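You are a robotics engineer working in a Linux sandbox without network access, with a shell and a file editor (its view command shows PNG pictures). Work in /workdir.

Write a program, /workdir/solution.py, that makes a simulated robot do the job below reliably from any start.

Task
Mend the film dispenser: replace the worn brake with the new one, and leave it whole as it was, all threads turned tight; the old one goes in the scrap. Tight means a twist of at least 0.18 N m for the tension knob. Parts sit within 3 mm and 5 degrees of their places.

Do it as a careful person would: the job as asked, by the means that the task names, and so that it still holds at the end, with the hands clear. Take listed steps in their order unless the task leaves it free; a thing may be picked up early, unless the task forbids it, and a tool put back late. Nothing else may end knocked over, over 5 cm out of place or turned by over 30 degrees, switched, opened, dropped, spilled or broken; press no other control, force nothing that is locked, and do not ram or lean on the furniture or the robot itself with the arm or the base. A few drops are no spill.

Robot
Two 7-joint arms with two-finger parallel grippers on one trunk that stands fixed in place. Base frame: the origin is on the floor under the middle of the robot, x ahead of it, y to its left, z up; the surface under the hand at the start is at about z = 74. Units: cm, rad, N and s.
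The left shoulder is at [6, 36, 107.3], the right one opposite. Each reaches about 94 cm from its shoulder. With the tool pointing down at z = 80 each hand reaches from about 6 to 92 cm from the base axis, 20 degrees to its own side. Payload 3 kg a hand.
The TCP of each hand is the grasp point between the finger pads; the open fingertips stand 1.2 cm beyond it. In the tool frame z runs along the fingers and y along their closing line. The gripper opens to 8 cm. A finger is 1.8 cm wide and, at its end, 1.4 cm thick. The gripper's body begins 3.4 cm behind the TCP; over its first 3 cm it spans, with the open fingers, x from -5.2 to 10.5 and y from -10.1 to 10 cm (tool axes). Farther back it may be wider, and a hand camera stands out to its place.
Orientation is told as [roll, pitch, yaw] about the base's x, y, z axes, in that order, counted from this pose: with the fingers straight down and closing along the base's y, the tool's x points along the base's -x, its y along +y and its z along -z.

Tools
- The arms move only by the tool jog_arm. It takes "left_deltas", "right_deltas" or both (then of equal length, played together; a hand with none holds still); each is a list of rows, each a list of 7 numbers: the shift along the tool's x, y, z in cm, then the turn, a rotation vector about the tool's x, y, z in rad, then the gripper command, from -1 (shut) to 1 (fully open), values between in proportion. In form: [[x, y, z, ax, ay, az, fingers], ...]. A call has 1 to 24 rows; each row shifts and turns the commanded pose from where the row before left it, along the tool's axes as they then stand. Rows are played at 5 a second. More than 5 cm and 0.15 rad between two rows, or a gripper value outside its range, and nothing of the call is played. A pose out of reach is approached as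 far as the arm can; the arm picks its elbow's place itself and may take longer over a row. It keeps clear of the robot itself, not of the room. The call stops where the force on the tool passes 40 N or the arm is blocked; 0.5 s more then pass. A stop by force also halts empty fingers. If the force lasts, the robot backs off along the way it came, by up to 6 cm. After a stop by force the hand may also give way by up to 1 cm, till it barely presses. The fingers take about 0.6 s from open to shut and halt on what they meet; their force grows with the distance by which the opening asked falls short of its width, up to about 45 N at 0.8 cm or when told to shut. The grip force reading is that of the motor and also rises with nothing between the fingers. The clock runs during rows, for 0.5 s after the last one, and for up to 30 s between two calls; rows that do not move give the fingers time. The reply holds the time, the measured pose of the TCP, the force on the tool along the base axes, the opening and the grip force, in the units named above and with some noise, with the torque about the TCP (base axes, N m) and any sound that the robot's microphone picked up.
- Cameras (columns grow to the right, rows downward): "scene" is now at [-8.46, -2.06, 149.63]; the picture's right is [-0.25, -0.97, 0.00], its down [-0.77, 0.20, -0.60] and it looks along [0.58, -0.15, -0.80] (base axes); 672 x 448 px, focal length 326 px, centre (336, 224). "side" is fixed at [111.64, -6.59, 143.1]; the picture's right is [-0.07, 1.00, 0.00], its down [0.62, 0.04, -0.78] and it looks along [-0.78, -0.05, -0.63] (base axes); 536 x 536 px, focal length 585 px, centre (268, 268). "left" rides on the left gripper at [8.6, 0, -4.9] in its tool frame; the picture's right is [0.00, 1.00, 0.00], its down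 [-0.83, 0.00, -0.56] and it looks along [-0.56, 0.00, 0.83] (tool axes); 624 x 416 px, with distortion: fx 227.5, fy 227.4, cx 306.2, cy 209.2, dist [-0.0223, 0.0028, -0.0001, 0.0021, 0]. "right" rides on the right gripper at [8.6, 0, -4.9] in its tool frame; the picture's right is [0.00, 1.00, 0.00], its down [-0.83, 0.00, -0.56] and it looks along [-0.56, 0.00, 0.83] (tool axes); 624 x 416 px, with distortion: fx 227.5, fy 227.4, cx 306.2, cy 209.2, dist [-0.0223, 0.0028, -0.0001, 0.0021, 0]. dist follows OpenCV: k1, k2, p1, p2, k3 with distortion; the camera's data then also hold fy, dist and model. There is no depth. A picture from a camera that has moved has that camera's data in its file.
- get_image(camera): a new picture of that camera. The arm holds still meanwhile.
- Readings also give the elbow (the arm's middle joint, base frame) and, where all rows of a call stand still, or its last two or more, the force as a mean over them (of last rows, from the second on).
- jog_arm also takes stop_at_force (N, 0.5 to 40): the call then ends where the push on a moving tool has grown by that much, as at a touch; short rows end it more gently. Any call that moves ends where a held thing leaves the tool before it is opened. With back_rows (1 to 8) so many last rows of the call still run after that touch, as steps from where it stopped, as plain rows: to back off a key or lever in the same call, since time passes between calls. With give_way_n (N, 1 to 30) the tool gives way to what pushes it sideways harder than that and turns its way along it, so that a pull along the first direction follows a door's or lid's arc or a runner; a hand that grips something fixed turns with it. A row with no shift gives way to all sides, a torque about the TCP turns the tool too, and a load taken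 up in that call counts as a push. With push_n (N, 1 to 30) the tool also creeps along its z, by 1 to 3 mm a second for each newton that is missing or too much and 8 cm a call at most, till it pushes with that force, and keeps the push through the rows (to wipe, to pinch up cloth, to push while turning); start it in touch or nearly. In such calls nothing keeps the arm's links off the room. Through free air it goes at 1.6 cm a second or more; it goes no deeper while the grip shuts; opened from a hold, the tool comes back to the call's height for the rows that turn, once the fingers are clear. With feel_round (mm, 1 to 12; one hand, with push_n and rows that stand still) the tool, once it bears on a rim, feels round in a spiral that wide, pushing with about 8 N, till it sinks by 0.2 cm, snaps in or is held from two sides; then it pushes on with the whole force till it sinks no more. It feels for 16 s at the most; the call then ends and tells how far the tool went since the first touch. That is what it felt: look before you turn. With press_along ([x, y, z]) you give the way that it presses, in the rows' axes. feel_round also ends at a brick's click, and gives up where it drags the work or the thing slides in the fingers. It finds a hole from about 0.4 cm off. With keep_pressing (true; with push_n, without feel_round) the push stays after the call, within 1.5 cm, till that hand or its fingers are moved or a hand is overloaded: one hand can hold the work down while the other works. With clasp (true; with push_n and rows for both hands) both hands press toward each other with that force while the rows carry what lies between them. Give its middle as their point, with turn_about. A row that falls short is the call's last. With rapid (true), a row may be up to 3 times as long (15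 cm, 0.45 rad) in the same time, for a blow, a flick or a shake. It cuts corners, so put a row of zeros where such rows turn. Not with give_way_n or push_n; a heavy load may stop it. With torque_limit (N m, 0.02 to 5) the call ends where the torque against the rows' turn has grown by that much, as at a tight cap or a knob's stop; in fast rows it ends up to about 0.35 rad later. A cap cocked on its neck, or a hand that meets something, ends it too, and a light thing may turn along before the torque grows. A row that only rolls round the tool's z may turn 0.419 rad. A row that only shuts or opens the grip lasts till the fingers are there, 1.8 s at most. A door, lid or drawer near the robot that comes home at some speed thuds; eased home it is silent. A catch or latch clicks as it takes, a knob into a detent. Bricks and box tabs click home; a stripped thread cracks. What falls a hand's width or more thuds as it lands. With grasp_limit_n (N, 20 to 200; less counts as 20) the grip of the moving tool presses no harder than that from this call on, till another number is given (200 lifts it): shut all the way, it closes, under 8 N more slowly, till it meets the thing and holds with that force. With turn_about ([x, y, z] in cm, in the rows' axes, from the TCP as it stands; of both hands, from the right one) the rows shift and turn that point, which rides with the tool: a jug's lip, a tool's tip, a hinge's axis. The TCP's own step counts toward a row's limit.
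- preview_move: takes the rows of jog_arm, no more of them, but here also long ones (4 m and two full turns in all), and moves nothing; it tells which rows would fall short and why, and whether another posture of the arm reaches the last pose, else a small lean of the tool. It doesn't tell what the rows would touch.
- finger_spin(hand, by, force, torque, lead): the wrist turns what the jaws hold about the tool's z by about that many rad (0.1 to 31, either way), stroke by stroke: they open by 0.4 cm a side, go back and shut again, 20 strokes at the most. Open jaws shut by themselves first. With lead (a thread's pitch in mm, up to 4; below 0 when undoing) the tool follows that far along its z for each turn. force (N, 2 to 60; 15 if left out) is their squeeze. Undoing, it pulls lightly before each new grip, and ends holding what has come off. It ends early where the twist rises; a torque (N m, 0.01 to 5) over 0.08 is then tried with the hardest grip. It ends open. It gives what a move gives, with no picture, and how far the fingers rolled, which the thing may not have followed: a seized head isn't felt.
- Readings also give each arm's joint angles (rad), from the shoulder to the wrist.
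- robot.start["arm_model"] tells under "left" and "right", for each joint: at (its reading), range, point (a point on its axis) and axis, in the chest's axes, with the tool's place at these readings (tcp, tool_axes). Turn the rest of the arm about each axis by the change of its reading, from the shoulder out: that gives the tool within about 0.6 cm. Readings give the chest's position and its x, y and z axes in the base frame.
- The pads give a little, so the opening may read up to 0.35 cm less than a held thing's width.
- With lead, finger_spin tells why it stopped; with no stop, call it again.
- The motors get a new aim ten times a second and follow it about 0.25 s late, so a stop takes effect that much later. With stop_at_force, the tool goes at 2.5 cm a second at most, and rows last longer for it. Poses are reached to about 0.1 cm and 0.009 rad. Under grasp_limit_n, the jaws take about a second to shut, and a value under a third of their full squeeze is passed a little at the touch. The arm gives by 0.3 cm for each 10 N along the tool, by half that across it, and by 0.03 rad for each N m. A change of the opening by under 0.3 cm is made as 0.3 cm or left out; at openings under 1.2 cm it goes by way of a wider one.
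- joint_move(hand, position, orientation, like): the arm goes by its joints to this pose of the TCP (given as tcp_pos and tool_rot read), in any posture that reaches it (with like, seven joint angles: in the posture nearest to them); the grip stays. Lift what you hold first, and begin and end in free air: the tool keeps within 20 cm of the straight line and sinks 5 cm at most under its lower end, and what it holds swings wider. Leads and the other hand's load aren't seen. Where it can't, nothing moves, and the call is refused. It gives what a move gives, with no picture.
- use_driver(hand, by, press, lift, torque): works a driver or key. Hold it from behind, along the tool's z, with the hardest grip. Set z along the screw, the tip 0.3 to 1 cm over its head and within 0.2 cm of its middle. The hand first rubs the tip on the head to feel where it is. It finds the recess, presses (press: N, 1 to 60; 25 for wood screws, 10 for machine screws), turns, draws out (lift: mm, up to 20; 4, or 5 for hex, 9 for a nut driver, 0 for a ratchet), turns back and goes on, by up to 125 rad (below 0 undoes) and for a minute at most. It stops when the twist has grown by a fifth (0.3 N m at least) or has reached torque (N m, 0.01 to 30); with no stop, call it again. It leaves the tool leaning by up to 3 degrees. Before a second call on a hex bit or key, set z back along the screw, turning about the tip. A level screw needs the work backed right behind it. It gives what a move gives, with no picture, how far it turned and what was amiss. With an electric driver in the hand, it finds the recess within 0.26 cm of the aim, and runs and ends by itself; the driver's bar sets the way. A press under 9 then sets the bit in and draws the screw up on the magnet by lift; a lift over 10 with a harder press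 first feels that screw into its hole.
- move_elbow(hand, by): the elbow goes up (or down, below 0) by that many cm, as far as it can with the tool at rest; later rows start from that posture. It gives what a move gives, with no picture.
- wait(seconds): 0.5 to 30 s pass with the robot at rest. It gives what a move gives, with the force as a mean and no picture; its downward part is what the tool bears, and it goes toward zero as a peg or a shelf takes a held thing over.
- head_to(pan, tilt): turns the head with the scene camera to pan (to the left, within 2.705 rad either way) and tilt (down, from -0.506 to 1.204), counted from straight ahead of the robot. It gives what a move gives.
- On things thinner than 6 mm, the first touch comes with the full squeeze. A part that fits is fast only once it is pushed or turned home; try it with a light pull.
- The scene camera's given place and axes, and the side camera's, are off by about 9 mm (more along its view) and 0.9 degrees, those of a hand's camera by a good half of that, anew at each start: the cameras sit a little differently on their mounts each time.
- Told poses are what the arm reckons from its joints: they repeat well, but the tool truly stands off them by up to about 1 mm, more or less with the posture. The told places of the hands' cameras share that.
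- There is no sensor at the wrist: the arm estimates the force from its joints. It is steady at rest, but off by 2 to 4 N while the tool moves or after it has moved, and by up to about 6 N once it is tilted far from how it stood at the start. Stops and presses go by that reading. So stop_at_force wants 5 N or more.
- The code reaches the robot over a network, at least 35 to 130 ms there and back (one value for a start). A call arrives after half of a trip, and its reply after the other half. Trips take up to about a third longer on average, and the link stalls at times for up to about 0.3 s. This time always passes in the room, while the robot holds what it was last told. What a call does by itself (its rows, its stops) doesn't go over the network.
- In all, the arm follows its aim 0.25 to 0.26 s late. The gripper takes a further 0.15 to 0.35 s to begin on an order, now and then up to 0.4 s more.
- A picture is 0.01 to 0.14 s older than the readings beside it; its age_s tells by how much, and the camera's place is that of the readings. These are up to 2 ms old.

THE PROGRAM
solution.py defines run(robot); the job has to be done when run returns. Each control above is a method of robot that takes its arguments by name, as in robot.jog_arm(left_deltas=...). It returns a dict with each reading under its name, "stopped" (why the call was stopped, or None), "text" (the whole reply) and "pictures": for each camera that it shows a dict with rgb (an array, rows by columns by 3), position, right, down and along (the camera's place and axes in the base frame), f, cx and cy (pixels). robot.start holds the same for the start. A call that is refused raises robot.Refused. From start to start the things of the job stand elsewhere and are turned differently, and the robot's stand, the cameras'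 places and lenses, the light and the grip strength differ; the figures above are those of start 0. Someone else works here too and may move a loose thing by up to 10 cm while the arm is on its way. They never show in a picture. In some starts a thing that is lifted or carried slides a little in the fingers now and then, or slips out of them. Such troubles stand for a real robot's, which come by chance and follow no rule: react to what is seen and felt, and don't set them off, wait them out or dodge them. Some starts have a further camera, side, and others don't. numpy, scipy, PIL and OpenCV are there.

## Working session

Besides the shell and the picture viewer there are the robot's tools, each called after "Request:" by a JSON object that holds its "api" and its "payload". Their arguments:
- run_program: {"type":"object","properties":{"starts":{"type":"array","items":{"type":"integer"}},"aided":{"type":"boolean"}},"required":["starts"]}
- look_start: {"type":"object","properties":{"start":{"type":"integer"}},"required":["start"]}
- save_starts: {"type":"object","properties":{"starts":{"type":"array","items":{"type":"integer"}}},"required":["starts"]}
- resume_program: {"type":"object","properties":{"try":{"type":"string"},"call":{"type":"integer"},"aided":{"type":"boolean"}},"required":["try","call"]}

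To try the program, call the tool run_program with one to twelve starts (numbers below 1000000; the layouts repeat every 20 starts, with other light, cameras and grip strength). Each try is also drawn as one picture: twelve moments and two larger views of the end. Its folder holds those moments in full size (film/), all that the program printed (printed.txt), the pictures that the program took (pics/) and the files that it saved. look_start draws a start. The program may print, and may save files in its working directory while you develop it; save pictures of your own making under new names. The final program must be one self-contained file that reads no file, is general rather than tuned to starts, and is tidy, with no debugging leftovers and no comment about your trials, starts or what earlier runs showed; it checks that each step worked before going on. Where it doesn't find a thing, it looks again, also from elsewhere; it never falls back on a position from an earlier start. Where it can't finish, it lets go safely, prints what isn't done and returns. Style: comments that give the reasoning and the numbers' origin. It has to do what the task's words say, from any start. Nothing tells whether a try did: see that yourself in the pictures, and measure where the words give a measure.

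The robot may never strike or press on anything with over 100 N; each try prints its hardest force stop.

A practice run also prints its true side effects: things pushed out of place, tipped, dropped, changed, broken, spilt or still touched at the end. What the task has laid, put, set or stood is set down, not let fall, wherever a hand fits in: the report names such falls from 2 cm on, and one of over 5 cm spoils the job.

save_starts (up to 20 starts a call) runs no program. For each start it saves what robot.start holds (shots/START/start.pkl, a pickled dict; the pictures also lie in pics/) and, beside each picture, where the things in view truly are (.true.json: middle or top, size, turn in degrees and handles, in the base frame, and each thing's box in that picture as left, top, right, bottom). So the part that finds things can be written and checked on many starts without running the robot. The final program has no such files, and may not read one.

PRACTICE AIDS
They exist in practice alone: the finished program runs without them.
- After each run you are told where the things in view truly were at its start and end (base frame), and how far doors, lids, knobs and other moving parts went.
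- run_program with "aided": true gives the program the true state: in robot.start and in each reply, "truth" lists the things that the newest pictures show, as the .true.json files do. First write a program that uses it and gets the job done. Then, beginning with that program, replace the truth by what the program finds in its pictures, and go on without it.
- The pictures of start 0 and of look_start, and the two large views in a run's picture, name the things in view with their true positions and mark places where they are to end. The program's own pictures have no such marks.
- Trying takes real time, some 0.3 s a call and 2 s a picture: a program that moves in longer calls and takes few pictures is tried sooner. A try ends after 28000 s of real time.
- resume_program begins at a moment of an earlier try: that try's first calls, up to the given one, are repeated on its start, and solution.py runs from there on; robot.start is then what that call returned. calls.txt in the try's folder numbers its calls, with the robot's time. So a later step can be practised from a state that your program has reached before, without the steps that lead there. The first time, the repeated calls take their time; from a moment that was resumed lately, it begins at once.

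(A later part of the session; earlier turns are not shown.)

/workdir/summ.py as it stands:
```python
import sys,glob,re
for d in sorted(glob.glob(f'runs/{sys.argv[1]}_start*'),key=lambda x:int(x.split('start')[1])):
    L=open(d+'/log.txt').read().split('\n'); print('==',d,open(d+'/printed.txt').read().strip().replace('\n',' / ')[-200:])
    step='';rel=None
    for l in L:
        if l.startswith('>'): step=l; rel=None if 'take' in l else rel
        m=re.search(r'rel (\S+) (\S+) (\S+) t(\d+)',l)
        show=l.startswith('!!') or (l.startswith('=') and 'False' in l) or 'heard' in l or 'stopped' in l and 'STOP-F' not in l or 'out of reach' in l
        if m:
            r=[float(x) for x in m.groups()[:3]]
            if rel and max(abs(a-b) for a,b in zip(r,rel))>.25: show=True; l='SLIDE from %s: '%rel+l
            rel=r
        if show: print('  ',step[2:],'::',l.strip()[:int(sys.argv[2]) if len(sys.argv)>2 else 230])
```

```bash
cd /workdir; python3 summ.py 014 210
```

```text
== runs/014_start0 end 331.0
   scrap 155.4 :: SLIDE from [-0.8, 0.0, 1.2]:   90 jog_ 166.3 47.68 2.57 78.01 | -0.01 0.83 -1.40 F 0 -1 1 Tz 0.02 w 4.62 0 rel -1.3 0.1 1.6 t0
   put_on_rod 230.2 :: 156 fing 329.8 44.11 -11.95 89.41 | 0.00 0.04 2.43 F 2 1 -1 Tz 0.12 w 6.68 0  fingers rolled: 6.946 strokes: 5 stopped: the twist at the wrist rose to the torque asked for
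== runs/014_start1 EXC Dropped('the part slipped out of the fingers') / end 109.5
   park 107.0 :: SLIDE from [0.0, 0.0, 0.7]:   50 jog_ 109.5 41.67 -18.54 93.10 | 0.00 0.00 2.76 F -1 1 -1 Tz 0.19 w 0.0 0 rel 15.1 -16.1 16.8 t94 heard: thud stopped in row 8 (right hand): the held thing left the tool; the com
   park 107.0 :: !! travel Dropped('the part slipped out of the fingers')
   park 107.0 :: stopped = self.jog(rows[first:first + 24], rapid=twist > 0.15)['stopped']
== runs/014_start2 EXC Trouble('the worn brake does not meet the floor of the tray') / end 170.9
   scrap 158.3 :: !! scrap Trouble('the worn brake does not meet the floor of the tray')
== runs/014_start3 end 331.9
   scrap 157.7 :: SLIDE from [-0.9, -0.0, 1.0]:   89 jog_ 168.3 47.59 8.09 77.98 | 0.01 0.83 -1.46 F 1 -1 0 Tz 0.21 w 4.59 0 rel -1.0 0.1 1.8 t0
   put_on_rod 230.2 :: 154 fing 330.6 37.95 -17.37 89.61 | -0.02 0.01 0.99 F 0 1 -1 Tz 0.1 w 6.69 0  fingers rolled: 8.29 strokes: 5 stopped: the twist at the wrist rose to the torque asked for
== runs/014_start4 EXC Trouble('the new brake does not go onto the rod') / end 242.7
   scrap 154.3 :: SLIDE from [-0.7, -0.1, 1.1]:   89 jog_ 163.2 57.43 8.00 77.64 | -0.00 0.76 -1.18 F -2 -4 0 Tz -0.13 w 4.59 0 rel -1.0 -0.3 1.3 t0
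   put_on_rod 176.2 :: !! put_on_rod Trouble('the new brake does not go onto the rod')
== runs/014_start5 EXC Trouble('the hand met something on its way to the new brake') / end 171.9
   scrap 154.2 :: SLIDE from [-0.8, 0.0, 1.1]:   89 jog_ 163.3 51.80 9.25 78.07 | 0.00 0.79 2.58 F -0 -1 -2 Tz -0.14 w 4.67 0 rel -1.6 -0.1 1.3 t0
   take new brake  165.9 :: 97 jog_ 171.9 47.73 -12.12 77.43 | -0.01 1.10 1.50 F 0 0 -2 Tz -0.1 w 6.57 0  the right forearm leant on something, up to 23 N stopped in row 10 (right hand): the arm was blocked; the commanded pose is now the 
   take new brake  165.9 :: !! take Trouble('the hand met something on its way to the new brake')
== runs/014_start6 EXC Trouble('the worn brake does not come free') / end 151.4
   take tension knob  15.8 :: SLIDE from [0.2, 0.0, 0.6]:   27 jog_ 44.0 47.06 -1.31 89.96 | -0.01 -0.00 -1.00 F 0 1 0 Tz 0.05 w 5.77 0 rel -0.1 -0.2 0.7 t0
   park 127.6 :: SLIDE from [-0.1, 0.0, 4.5]:   66 jog_ 131.0 52.08 -16.31 86.63 | 0.01 0.01 3.11 F -0 -0 -3 Tz -0.06 w 5.59 22 rel -0.1 -0.1 5.2 t1
   lift 148.9 :: 80 jog_ 151.4 46.29 -1.32 83.77 | 0.01 1.10 3.02 F 5 -1 -3 Tz 0.14 w 2.59 0 rel -5.5 -0.0 3.6 t0 stopped in row 11 (right hand): the held thing left the tool; the commanded pose is now the measured one
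   lift 148.9 :: !! lift Trouble('the worn brake does not come free')
== runs/014_start7 EXC Trouble('the scrap tray is not where it was') / end 158.6
   scrap 156.1 :: !! find Trouble('the scrap tray is not where it was')
== runs/014_start8 EXC Trouble('the hand met something on its way to the worn brake') / end 144.4
   take worn brake  134.0 :: !! take Trouble('the hand met something on its way to the worn brake')
== runs/014_start16 EXC Trouble('the worn brake does not meet the floor of the tray') / end 163.7
   scrap 155.3 :: !! scrap Trouble('the worn brake does not meet the floor of the tray')
```

```bash
cd /workdir && ls && wc -l src/* && cat src/a_base.py src/b_parts.py src/c_view.py
```

```text
__pycache__
body.py
build.sh
dv.py
kin_t.py
lib0.py
lib1.py
mont.py
pics
runs
shots
solution.py
src
start0
summ.py
t.py
v
   31 src/a_base.py
   98 src/b_parts.py
  200 src/c_view.py
   78 src/d_map.py
  110 src/e_hand.py
   60 src/f_plan.py
  423 src/g_job.py
   66 src/z_dev.py
 1066 total
import cv2
import numpy as np
from scipy import ndimage
from scipy.spatial.transform import Rotation

UP = np.array([0.0, 0.0, 1.0])
FINGERS_DOWN = np.diag([-1.0, 1.0, -1.0])   # the tool's axes at roll = pitch = yaw = 0


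def unit(v):
    return v / np.maximum(np.linalg.norm(v, axis=-1, keepdims=True), 1e-9)


def turn(rotvec):
    return cv2.Rodrigues(np.asarray(rotvec, float))[0]


def tool_axes(angles):
    return Rotation.from_euler('xyz', angles).as_matrix() @ FINGERS_DOWN


def level(angle):
    """The level unit vector(s) that point at this angle from the base's x."""
    return np.stack([np.cos(angle), np.sin(angle), np.zeros_like(angle)], -1)


def swing(a, b):
    """The smallest rotation that takes direction a to direction b."""
    cross = np.cross(a, b)
    return turn(unit(cross) * np.arctan2(np.linalg.norm(cross), a @ b))


class Kind:
    """A round part: cylinders (radius, foot, top) along its axis, with its underside at 0."""

    def __init__(self, name, colour, cylinders, bore=0.0, lobes=0.0):
        self.name, self.colour, self.bore, self.lobes = name, colour, bore, lobes
        self.cylinders = np.array(cylinders, float)
        self.radius = self.cylinders[:, 0].max()
        self.height = self.cylinders[:, 2].max()


DISC = Kind('stand', 'blue', [(6.82, 0.2, 0.85)])
ROD = Kind('rod', None, [(0.5, 0.85, 15.3)])
WORN = Kind('worn brake', 'brown', [(2.7, 0, 1.2), (1.8, 1.2, 2.9), (1.55, 2.9, 3.2)])
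NEW = Kind('new brake', 'orange', [(2.7, 0.3, 1.2), (1.8, 1.2, 2.9), (1.55, 2.9, 3.2)])
ROLL = Kind('film roll', 'green', [(2.9, 0, 10)])
HUB = Kind('top hub', 'white', [(1.8, 0, 2), (2.7, 2, 3.2)])
KNOB = Kind('tension knob', 'black', [(1.5, 0, 0.8), (2.19, 0.8, 2.4)], lobes=0.045)
TRAY = Kind('scrap tray', 'grey', [(7.5, 0, 2.8)])
FINGER = Kind('finger', None, [(1.25, -1.0, 1.3), (1.6, -3.5, -1.0)])
SEAT = {DISC: 0, ROD: 0, WORN: 1.6, NEW: 1.6, ROLL: 2.8, HUB: 10.8, KNOB: 14.0}


class Body:
    """A part with a pose: the middle of its underside, and its axes (z is its own axis)."""

    def __init__(self, kind, foot, axes=np.eye(3)):
        self.kind, self.foot, self.axes = kind, np.array(foot, float), axes

    @property
    def axis(self):
        return self.axes[:, 2]

    def at(self, height):
        return self.foot + height * self.axis

    def moved(self, shift, rotation=np.eye(3), pivot=0.0):
        return type(self)(self.kind, pivot + rotation @ (self.foot - pivot) + shift, rotation @ self.axes)

    def depth(self, eye, rays):
        """How far each unit ray from the eye goes till it meets this body (inf: never)."""
        r, low, high = self.kind.cylinders.T
        o, d = (eye - self.foot) @ self.axes, rays @ self.axes
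        a = (d[:, :2] ** 2).sum(1)[:, None] + 1e-12
        b = (d[:, :2] @ o[:2])[:, None]
        root = b * b - a * (o[:2] @ o[:2] - r * r)
        half = np.sqrt(np.maximum(root, 0))
        caps = (np.array([low, high])[:, None] - o[2]) / (d[:, 2:] + 1e-12)
        near = np.maximum((-b - half) / a, caps.min(0))
        far = np.minimum((-b + half) / a, caps.max(0))
        return np.where((root > 0) & (near < far) & (near > 0), near, np.inf).min(1)

    def contour(self, eye):
        """Points on the rims and on the flanks' outlines, and a point just inside for each."""
        o = (eye - self.foot) @ self.axes
        rim = np.linspace(0, 2 * np.pi, 60, endpoint=False)
        rows = []
        for r, low, high in self.kind.cylinders:
            rows += [np.c_[rim, np.tile([r, z, 1, inward], (60, 1))]
                     for z, inward in ((low, 1), (high, -1))]
            if np.hypot(*o[:2]) > r and not self.kind.lobes:
                for side in (-1, 1):
                    angle = np.arctan2(o[1], o[0]) + side * np.arccos(r / np.hypot(*o[:2]))
                    rows += [[[angle, r, z, 0, 0]] for z in np.arange(low + .2, high - .1, .3)]
        angle, r, z, on_rim, inward = np.vstack(rows).T
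        out = level(angle)
        tangent = np.where(on_rim[:, None] > 0, np.cross(UP, out), UP)
        plain = out * r[:, None] + z[:, None] * UP
        lobed = plain + out * (r * self.kind.lobes * np.cos(6 * angle) * (r == self.kind.radius))[:, None]
        inner = plain - 0.1 * out + 0.1 * inward[:, None] * UP
        place = lambda p: p @ self.axes.T + self.foot
        return place(plain), place(lobed), place(inner), tangent @ self.axes.T


class Tray(Body):
    """The scrap tray: an open box of 10 x 13 cm with rounded corners, which the outline skips."""
    half = np.array([5.0, 6.5])

    def depth(self, eye, rays):
        o, d = (eye - self.foot) @ self.axes, rays @ self.axes
        walls = (np.array([[*-self.half, 0], [*self.half, self.kind.height]])[:, None] - o) / (d + 1e-12)
        near, far = walls.min(0).max(1), walls.max(0).min(1)
        return np.where((near < far) & (near > 0), near, np.inf)

    def contour(self, eye):
        out = level(np.repeat(np.arange(4) * np.pi / 2, 24))
        tangent = np.cross(UP, out)
        along, top = np.tile(np.linspace(-0.8, 0.8, 12), 8)[:, None], np.arange(96)[:, None] // 12 % 2
        points = (out + along * tangent) * [*self.half, 0] + top * self.kind.height * UP
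        inner = points - 0.1 * out + (0.1 - 0.2 * top) * UP
        place = lambda p: p @ self.axes.T + self.foot
        return place(points), place(points), place(inner), tangent @ self.axes.T


def stack(foot, kinds):
    """The stand at this place with these parts in their seats."""
    return [Body(kind, foot + SEAT[kind] * UP) for kind in (DISC, ROD, *kinds)]


class View:
    """A picture with its camera. mount is how far the camera sits off its told place."""

    def __init__(self, picture, mount=np.zeros(6), fingers=()):
        self.rgb = cv2.GaussianBlur(np.float32(picture['rgb']), (0, 0), 0.7)
        self.told_axes = np.column_stack([picture[k] for k in ('right', 'down', 'along')])
        self.told_eye = np.array(picture['position'], float)
        self.focal = np.array([picture['f'], picture.get('fy', picture['f'])])
        self.centre = np.array([picture['cx'], picture['cy']])
        self.dist = np.array(picture.get('dist', np.zeros(5)), float)
        self.fingers = list(fingers)
        logs = np.log(self.rgb + 8)
        self.light = logs.mean(2)
        self.chroma = logs[..., ::2] - logs[..., 1:2]
        self.chroma -= np.median(self.chroma[::4, ::4].reshape(-1, 2), 0)
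        self.likeness = {}
        self.remount(mount)

    def remount(self, mount):
        self.mount = mount
        self.eye = self.told_eye + self.told_axes @ mount[:3]
        self.axes = self.told_axes @ turn(mount[3:])

    def project(self, points):
        """Pixels of base-frame points; those behind the camera land far outside."""
        local = (points - self.eye) @ self.axes
        x, y = np.moveaxis(np.clip(local[..., :2] / np.maximum(local[..., 2:], 1e-3), -3, 3), -1, 0)
        k1, k2, p1, p2, k3 = self.dist
        rr = np.minimum(x * x + y * y, 4)
        gain = 1 + rr * (k1 + rr * (k2 + rr * k3))
        bent = np.stack([x * gain + 2 * p1 * x * y + p2 * (rr + 2 * x * x),
                         y * gain + p1 * (rr + 2 * y * y) + 2 * p2 * x * y], -1)
        return np.where(local[..., 2:] > 0.5, bent * self.focal + self.centre, -1e3)

    def inside(self, pixels, margin=2):
        return ((pixels > margin) & (pixels < np.array(self.rgb.shape[1::-1]) - 1 - margin)).all(-1)

    def sample(self, image, pixels):
        flat = np.float32(pixels.reshape(-1, 2))
        rows = np.resize(flat, (len(flat) // 1000 + 1, 1000, 2))    # remap limits its side lengths
        values = cv2.remap(image, rows, None, cv2.INTER_LINEAR)
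        return values.reshape(-1, *image.shape[2:])[:len(flat)].reshape(pixels.shape[:-1] + image.shape[2:])

    def first_hit(self, points, bodies):
        """Which of the bodies shows in the direction of each point (-1: none), and how far off."""
        rays = unit(points - self.eye)
        depths = np.array([b.depth(self.eye, rays) for b in [*bodies, *self.fingers]])
        return np.where(np.isfinite(depths.min(0)), depths.argmin(0), -1), depths.min(0)

    def outline(self, index, bodies):
        """The visible outline of one of the bodies: points, and their outward normals in the picture."""
        plain, points, inner, tangent = bodies[index].contour(self.eye)
        out = unit(np.cross(tangent, plain - self.eye))
        out *= np.sign(((plain - inner) * out).sum(1))[:, None]
        within = self.first_hit(plain - 0.02 * out, bodies)[0]
        beyond, depth = self.first_hit(plain + 0.04 * out, bodies)
        pixels = self.project(points)
        keep = ((within == index) & (beyond != index) & self.inside(pixels, 8)
                & (depth > np.linalg.norm(plain - self.eye, axis=1) - 0.3))
        along = unit(self.project(points + 0.02 * tangent) - pixels)
        normal = along[:, ::-1] * [1, -1]
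        normal *= np.sign(((self.project(points + 0.02 * out) - pixels) * normal).sum(1))[:, None]
        return points[keep], normal[keep], out[keep]

    def like(self, colour):
        """Two maps: one that steps up by about 1 into this colour, one that rules other colours out."""
        if colour not in self.likeness:
            if colour in CHROMA:
                c = np.array(CHROMA[colour])
                along, across = self.chroma @ c / (c @ c), self.chroma @ (c[::-1] * [1, -1]) / (c @ c)
                like = np.clip(4 * along - 1, 0, 1) * np.clip(3 - 5 * abs(across) / np.maximum(along, .1), 0, 1)
                maps = like, np.ones_like(like)
            else:
                maps = -self.light / DARKER[colour], np.clip(3.5 - np.linalg.norm(self.chroma, axis=2) / 0.06, 0, 1)
            self.likeness[colour] = np.float32(np.dstack(maps))
        return self.likeness[colour]

    def contrast(self, body, others=(), shifts=np.zeros((1, 3))):
        """For each shift of the body: its colour just inside its outline, less that just outside."""
        points, _, out = self.outline(0, [body, *others])
        if len(points) < 20:
            return np.zeros(len(shifts))
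        gap = max(0.45, 2.5 * np.linalg.norm(body.foot - self.eye) / self.focal[0])
        inner, outer = (self.sample(self.like(body.kind.colour), self.project(points + k * gap * out + shifts[:, None]))
                        for k in (-1, 1))
        seen = self.inside(self.project(points + gap * out + shifts[:, None]))
        return (np.clip(inner - outer, -1, 1)[..., 0] * inner[..., 1] * seen).mean(1)

    def edges(self, points, normals, colour, reach):
        """Along each normal, the nearest clear step out of this colour: its pixel and its weight."""
        steps = np.arange(-reach - 1, reach + 1.1, 0.5)
        pixels = self.project(points)
        lines = pixels[:, None] + steps[:, None] * normals[:, None]
        sideways = normals[:, None, ::-1] * [1, -1]
        rgb = sum(self.sample(self.rgb, lines + k * sideways) for k in (-1, 0, 1)) / 3
        slope = np.linalg.norm(rgb[:, 2:] - rgb[:, :-2], axis=2) / np.sqrt(rgb[:, 1:-1].mean(2) + 10)
        tint = np.log(rgb + 8) @ TINT[colour]
        slope *= tint[:, 2:] < tint[:, :-2]
        peak = (slope[:, 1:-1] >= slope[:, :-2]) & (slope[:, 1:-1] >= slope[:, 2:])
        score = peak * np.sqrt(slope[:, 1:-1]) * np.exp(-0.5 * (steps[2:-2] / reach) ** 2)
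        k, i = score.argmax(1), np.arange(len(points))
        a, b, c = slope[i, k], slope[i, k + 1], slope[i, k + 2]
        offset = steps[k + 2] + 0.25 * np.clip((a - c) / np.minimum(a - 2 * b + c, -1e-6), -1, 1)
        return pixels + offset[:, None] * normals, np.clip(b - 0.4, 0, 1) * peak[i, k]


TINT = {'blue': (-1, 0, 1), 'orange': (1, 0, -1), 'brown': (1, 0, -1), 'green': (-.7, 1, -.3),
        'white': (1, 0, 0), 'black': (-.3, -.3, -.4), 'grey': (-.3, -.3, -.4)}
CHROMA = {'blue': (-.26, .32), 'green': (-.36, -.17), 'orange': (.58, -.58), 'brown': (.3, -.17)}
DARKER = {'black': 0.4, 'grey': 0.35, 'white': -0.2}


def fit(views, bodies, shift, tilt=(0, 0, 0), axes=np.eye(3), mount=np.zeros(6), others=(),
        reaches=(8, 5, 3, 2, 2)):
    """Move the bodies, as one, till their outlines lie on the edges in the views."""
    spread = np.r_[shift, tilt, mount].astype(float)
    free = np.flatnonzero(spread)
    pivot = bodies[0].at(bodies[0].kind.height / 2)
    mounted = views[0].mount

    def apply(x):
        for view in views:
            view.remount(mounted + x[6:])
        return axes @ x[:3], turn(axes @ x[3:6])

    def misses(x):
        move, rotation = apply(x)
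        return np.concatenate([((view.project(points @ rotation.T + pivot + move) - seen) * normals).sum(1)
                               for view, points, normals, seen, _ in matches])

    x = np.zeros(12)
    for reach in reaches:
        move, rotation = apply(x)
        placed = [b.moved(move, rotation, pivot) for b in bodies]
        matches = []
        for view in views:
            for index, body in enumerate(placed):
                if body.kind.colour:
                    points, normals, _ = view.outline(index, [*placed, *others])
                    if len(points):
                        matches.append((view, (points - pivot - move) @ rotation, normals,
                                        *view.edges(points, normals, body.kind.colour, reach)))
        if not matches:
            apply(0 * x)
            return bodies, 0.0
        clear = np.concatenate([m[4] for m in matches])
        slopes = np.column_stack([misses(x + 1e-3 * spread * np.eye(12)[i]) for i in free])
        slopes = (slopes - misses(x)[:, None]) / 1e-3
        for _ in range(4):
            miss = misses(x)
            weight = clear / (1 + (miss / (0.3 * reach)) ** 2) / 2.0
            x[free] -= spread[free] * np.linalg.solve(
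                slopes.T @ (slopes * weight[:, None]) + np.eye(len(free)),
                slopes.T @ (weight * miss) + x[free] / spread[free])
    miss = misses(x)
    fit.last = (matches, miss)
    return [b.moved(*apply(x), pivot) for b in bodies], float(np.mean(np.exp(-miss ** 2 / 2) * (clear > 0)))


def spun(views, knob, others=()):
    """The knob turned about its own axis so that its six lobes lie as in the views."""
    tries = [Body(KNOB, knob.foot, knob.axes @ turn(UP * a)) for a in np.radians(range(0, 60, 6))]
    return max(tries, key=lambda b: fit(views, [b], [.1] * 3, others=others, reaches=(3,))[1])


def search(view, poses, radius, others=(), count=3):
    """The places within radius where a part, in one of these poses, stands out best."""
    fine = np.arange(-2.75, 3, 0.5)
    fine = np.stack(np.meshgrid(fine, fine, [0]), -1).reshape(-1, 3)
    coarse = 6.0 * np.arange(-round(radius / 6), round(radius / 6) + 1)
    found = []
    for tile in np.stack(np.meshgrid(coarse, coarse, [0]), -1).reshape(-1, 3):
        kind = poses[0].kind
        around = view.project(poses[0].at(kind.height / 2) + tile + fine * (1 + kind.radius / 3))
        if np.linalg.norm(tile) < radius + 3 and view.sample(view.like(kind.colour), around)[:, 0].std() > 0.1:
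            for pose in poses:
                scores = view.contrast(pose.moved(tile), others, fine)
                found.append((scores.max(), pose.moved(tile + fine[scores.argmax()])))
    found.sort(key=lambda f: -f[0])
    best = []
    for score, body in found:
        if score > 0.25 and len(best) < count and all(np.linalg.norm(body.foot - b.foot) > 3 or body.axis @ b.axis < 0.5 for b in best):
            best.append(body)
    return best


def locate(view, poses, radius, others=(), tilt=(0, 0, 0), slack=0.05):
    """The best fitting part near these poses, with its score (0 to 1), or (None, 0)."""
    results = [(None, 0.0)]
    for body in search(view, poses, radius, others):
        scale = view.focal[0] / np.linalg.norm(body.foot - view.eye)    # pixels for each cm
        reaches = np.maximum(np.array([0.6, 0.4, 0.2, 0.1]) * scale, 2).round()
        (body,), quality = fit([view], [body], (1, 1, slack), tilt, others=others, reaches=reaches)
        if body.kind is KNOB:
            (body,), quality = fit([view], [spun([view], body, others)], (1, 1, slack), tilt, others=others, reaches=reaches[2:])
        results.append((body, quality * view.contrast(body, others)[0]))
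    locate.last = results
    return max(results, key=lambda r: r[1])
```

```bash
cd /workdir && cat src/d_map.py src/e_hand.py src/f_plan.py
```

```text
class Ground:
    """How high things may stand on the table round the dispenser, in cells of 1 cm."""
    LEVELS = np.array([0, 1, 2, 3, 4, 5, 6, 8, 10, 12, 15, 18, 22, 26, 30], float)
    SPAN = 55

    def __init__(self, middle):
        steps = np.arange(-self.SPAN, self.SPAN + 1.0)
        self.middle = middle
        self.cells = middle + np.stack(np.meshgrid(steps, steps, [0], indexing='ij'), -1)[:, :, 0]
        self.height = np.full(self.cells.shape[:2], self.LEVELS[-1])
        self.votes = np.zeros(self.cells.shape[:2])

    def bare_pixels(self, view, bodies):
        """The pixels that show the table's top: smooth, of its grey, and joined to the stand's surroundings."""
        ring = self.middle + np.array([9, 12, 15])[:, None, None] * level(np.linspace(0, 2 * np.pi, 60))
        ring = ring.reshape(-1, 3)
        ring = view.project(ring[view.first_hit(ring, bodies)[0] < 0])
        ring = ring[view.inside(ring)]
        chroma, light = cv2.GaussianBlur(view.chroma, (0, 0), 1.5), cv2.GaussianBlur(view.light, (0, 0), 0.8)
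        if len(ring) < 30:
            return np.zeros(light.shape, np.uint8)
        grey, bright = np.median(view.sample(chroma, ring), 0), np.median(view.sample(light, ring))
        slope = np.hypot(*np.gradient(light))
        plain = ((np.linalg.norm(chroma - grey, axis=2) < 0.04) & (slope < 0.035)
                 & (light > bright - 0.45) & (light < bright + 0.35))
        plain = cv2.morphologyEx(np.uint8(plain), cv2.MORPH_OPEN, np.ones((3, 3)))
        for body in [*bodies, *view.fingers]:
            corners = view.project(body.contour(view.eye)[0])
            if (corners > -999).all():
                cv2.fillConvexPoly(plain, cv2.convexHull(np.int32(corners)), 0)
        labels = cv2.connectedComponents(plain, connectivity=4)[1]
        hits = np.bincount(labels[tuple(np.int32(ring[:, ::-1].T))], minlength=labels.max() + 1)
        hits[0] = 0
        return cv2.morphologyEx(np.uint8(hits[labels] >= 4), cv2.MORPH_CLOSE, np.ones((3, 3)))

    def carve(self, view, bodies):
        """A ray that reaches the bare table has met nothing on its way."""
        bare = np.float32(self.bare_pixels(view, bodies))
        free = view.sample(bare, view.project(self.cells + self.LEVELS[:, None, None, None] * UP)) > 0.9
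        self.height = np.minimum(self.height, np.where(free, self.LEVELS[:, None, None], np.inf).min(0))
        self.votes += free[0]

    def clear(self, body):
        """Forget what stood where this body is: from now on it is known by itself."""
        self.height[self.gap_to(body) < 2] = 0

    def gap_to(self, body):
        """How far each cell lies outside the body's footprint."""
        if isinstance(body, Tray):
            return (abs((self.cells - body.foot) @ body.axes[:, :2]) - body.half).max(2)
        spine = body.at(np.linspace(0, body.kind.height, 5)[:, None])[:, :2]
        return np.linalg.norm(self.cells[:, :, None, :2] - spine, axis=3).min(2) - body.kind.radius

    def room(self, bodies):
        """How far each cell is from the nearest thing or the table's edge."""
        return np.min([ndimage.distance_transform_edt(self.height == 0), *map(self.gap_to, bodies)], 0)

    def obstacles(self, bodies):
        """The likely height of each cell, with these bodies standing on the table."""
        inward = ndimage.distance_transform_edt(self.height > 0)
        height = np.maximum(self.height - 1.3 * inward, np.minimum(self.height, 3))
        top = np.zeros(height.shape, np.uint8)
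        cv2.fillConvexPoly(top, cv2.convexHull(np.int32(np.argwhere(self.votes >= 2)[:, ::-1])), 1)
        height[(top == 0) & (self.cells[..., 0] < self.middle[0])] = 0
        for body in bodies:
            tall = (body.contour(self.middle)[0] - self.middle)[:, 2].max()
            height = np.maximum(height, tall * (self.gap_to(body) < 0.7))
        return ndimage.maximum_filter(height, footprint=ndimage.generate_binary_structure(2, 1))

    def index(self, points):
        return tuple(np.moveaxis(np.clip(np.rint(points - self.middle)[..., :2] + self.SPAN, 0, 2 * self.SPAN).astype(int), -1, 0))

    def clash(self, obstacles, points):
        """How deep the points (last axis but one) lie in obstacles, summed, in cm."""
        height = obstacles[self.index(points)]
        return (np.clip(height + 0.5 - (points[..., 2] - self.middle[2]), 0, 4) * (height > 0)).sum(-1)


class Trouble(Exception):
    """A step did not work."""


class Dropped(Trouble):
    """The part has left the fingers."""


class Hand:
    """One arm. It keeps the commanded pose, from which jog_arm's rows count."""

    def __init__(self, robot, side):
        self.robot, self.side, self.readings = robot, side, {}
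        self.note(robot.start)
        joints = self.readings[side + '_joint angles']
        self.angles = np.array([0, 0, joints[0] + joints[2] - joints[6]])
        self.opening, self.held_width = 8.0, None
        self.follow()

    def note(self, reply):
        self.readings.update(reply)
        self.at = np.array(self.readings[self.side + '_tcp_pos'], float)
        self.axes = tool_axes(self.readings[self.side + '_tool_rot'])
        self.force = np.array(self.readings[self.side + '_force'], float)
        self.width = self.readings[self.side + '_gripper_width']

    def call(self, name, **arguments):
        reply = getattr(self.robot, name)(**arguments)
        self.note(reply)
        return reply

    def follow(self):
        """Take the measured pose for the commanded one; the yaw keeps count of whole turns."""
        angles = np.array(self.readings[self.side + '_tool_rot'], float)
        angles[2] += 2 * np.pi * np.round((self.angles[2] - angles[2]) / (2 * np.pi))
        self.pos, self.angles = self.at.copy(), angles

    def poses(self, way, step, twist):
        """The way (a list of positions with angles) cut into even steps, from the commanded pose on."""
        poses = [(self.pos, self.angles)]
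        for pos, angles in way:
            pos0, angles0 = poses[-1]
            count = int(np.ceil(max(np.linalg.norm(pos - pos0) / step, np.linalg.norm(angles - angles0) / twist) - 1e-3))
            poses += [(pos0 + (pos - pos0) * k / count, angles0 + (angles - angles0) * k / count)
                      for k in range(1, count + 1)]
        return poses

    def row(self, start=None, end=None):
        step = [0.0] * 6
        if start:
            axes = tool_axes(start[1])
            step = [*(end[0] - start[0]) @ axes, *Rotation.from_matrix(axes.T @ tool_axes(end[1])).as_rotvec()]
        return [*map(float, step), float(np.clip(self.opening / 4 - 1, -1, 1))]

    def jog(self, rows, **options):
        reply = self.call('jog_arm', **{self.side + '_deltas': rows}, **options)
        if self.held_width and self.width < self.held_width - 1.2:
            self.held_width = None
            self.follow()
            raise Dropped('the part slipped out of the fingers')
        return reply

    def can_follow(self, way):
        poses = self.poses(way, 25, 0.6)[:25]
        rows = [self.row(a, b) for a, b in zip(poses, poses[1:])]
        return not rows or 'fall short' not in self.call('preview_move', **{self.side + '_deltas': rows})['text']

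    def move(self, way, step=4.0, twist=0.3, opening=None):
        """Go along the way through free air, after setting the opening if one is given."""
        if opening is not None:
            self.opening = opening
        poses = self.poses(way, step, twist)
        rows = [self.row()] * (opening is not None) + [self.row(a, b) for a, b in zip(poses, poses[1:])]
        for first in range(0, len(rows), 24):
            stopped = self.jog(rows[first:first + 24], rapid=twist > 0.15)['stopped']
            if stopped:
                self.follow()
                raise Trouble('the arm was stopped: %s' % stopped)
        self.pos, self.angles = poses[-1]
        if np.linalg.norm(self.at - self.pos) > 1.2 or np.trace(self.axes.T @ tool_axes(self.angles)) < 2.99:
            self.follow()
            raise Trouble('the arm did not reach its pose')

    def settle(self, pos, angles):
        """Go to a pose close by, by the measured one: that takes out what stops have left over."""
        for _ in range(3):
            self.follow()
            self.move([(pos, angles)], 1.5, 0.08)
            if np.linalg.norm(self.at - pos) < 0.08:
                break

    def shift(self, by, step=2.0, opening=None):
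        self.move([(self.pos + by, self.angles)], step, 0.1, opening)

    def feel(self, by, limit, step=0.5):
        """Go straight on till the push has grown by limit. True if it has."""
        poses = self.poses([(self.pos + by, self.angles)], step, 0.1)
        rows = [self.row(a, b) for a, b in zip(poses, poses[1:])]
        for first in range(0, len(rows), 24):
            if self.jog(rows[first:first + 24], stop_at_force=limit)['stopped']:
                self.pos = self.pos + unit(by) * ((self.at - self.pos) @ unit(by))
                return True
        self.pos = poses[-1][0]
        return False

    def grip(self, opening):
        self.opening, self.held_width = opening, None
        self.jog([self.row()])


SHOULDER = np.array([6.0, -36.0, 107.3])
SIDE_PITCH = 1.10


def grip_of(kind, height, pitch=0.0, ahead=0.0):
    """An upright part in the tool's frame, held this high above its underside."""
    axes = tool_axes([0, pitch, 0])
    return Body(kind, np.array([-ahead, 0, -height]) @ axes, axes.T)


def side_grip(kind):
    return grip_of(kind, 2.85, SIDE_PITCH, 0.6)


TOP_GRIP = {KNOB: grip_of(KNOB, 1.75), ROLL: grip_of(ROLL, 9.5), HUB: grip_of(HUB, 3.35),
            NEW: grip_of(NEW, 2.5), WORN: grip_of(WORN, 2.5)}
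GRIP_WIDTH = {KNOB: 4.4, ROLL: 5.8, HUB: 5.4, NEW: 3.6, WORN: 3.6}


def pose_for(grip, foot, yaw, lean=0.0):
    """The tool's pose that stands a part, held like this, upright on foot; lean takes pitch off."""
    x, y, z = FINGERS_DOWN @ grip.axis
    angles = np.array([np.arctan2(y, z), -np.arctan2(x, np.hypot(y, z)) - lean, yaw])
    return foot - tool_axes(angles) @ grip.foot, angles


def raised(pose, by):
    return pose[0] + by * UP, pose[1]


def hand_points(opening):
    """Points on the outside of the hand and wrist, in the tool's frame."""
    fingers = [(x, side * (opening / 2 + out), z) for x in (-.9, .9) for side in (-1, 1)
               for out, z in ((0, 1.2), (1.4, 1.2), (2.2, -1.5))]
    palm = [(x, y, z) for y in range(-10, 11, 2) for x, z in ((-2, -3.5), (2, -3.5), (-3, -7), (3, -7))]
    box = [(-5.2, y, z) for y in (-1.5, 0, 1.5) for z in (-4.5, -6.5, -8.4)]
    camera = [(x, y, z) for y in (-2, 2) for x, z in ((5, -8), (8.1, -5), (11.3, -5.5))]
    ring = [*4.8 * level(np.arange(8) * np.pi / 4)[:, :2], (0, -9.5), (0, 9.5)]
    wrist = [(x, y, z) for x, y in ring for z in (-12, -16, -21)]
    return np.array(fingers + palm + box + camera + wrist, float)


def bearing(point):
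    return np.arctan2(point[1] - SHOULDER[1], point[0] - SHOULDER[0])


def strain(pose):
    """0 for a pose that the right arm takes with ease, about 1 near a limit."""
    pos, (_, pitch, yaw) = pose
    twist = yaw - bearing(pos)
    wrist = np.linalg.norm((pos - 21 * tool_axes(pose[1])[:, 2] - SHOULDER)[:2])
    if pitch < 0.4:
        return max(0, -1.2 - twist, twist - 2.7) / 0.7 + max(0, 38 - wrist) / 7 + max(0, wrist - 74) / 4
    return max(0, abs(twist) - 2.6) / 0.35 + max(0, 44 - wrist) / 14 + max(0, wrist - 66) / 7


def yaws_at(point):
    return bearing(point) + np.radians(np.arange(-175, 200, 7.5))
```

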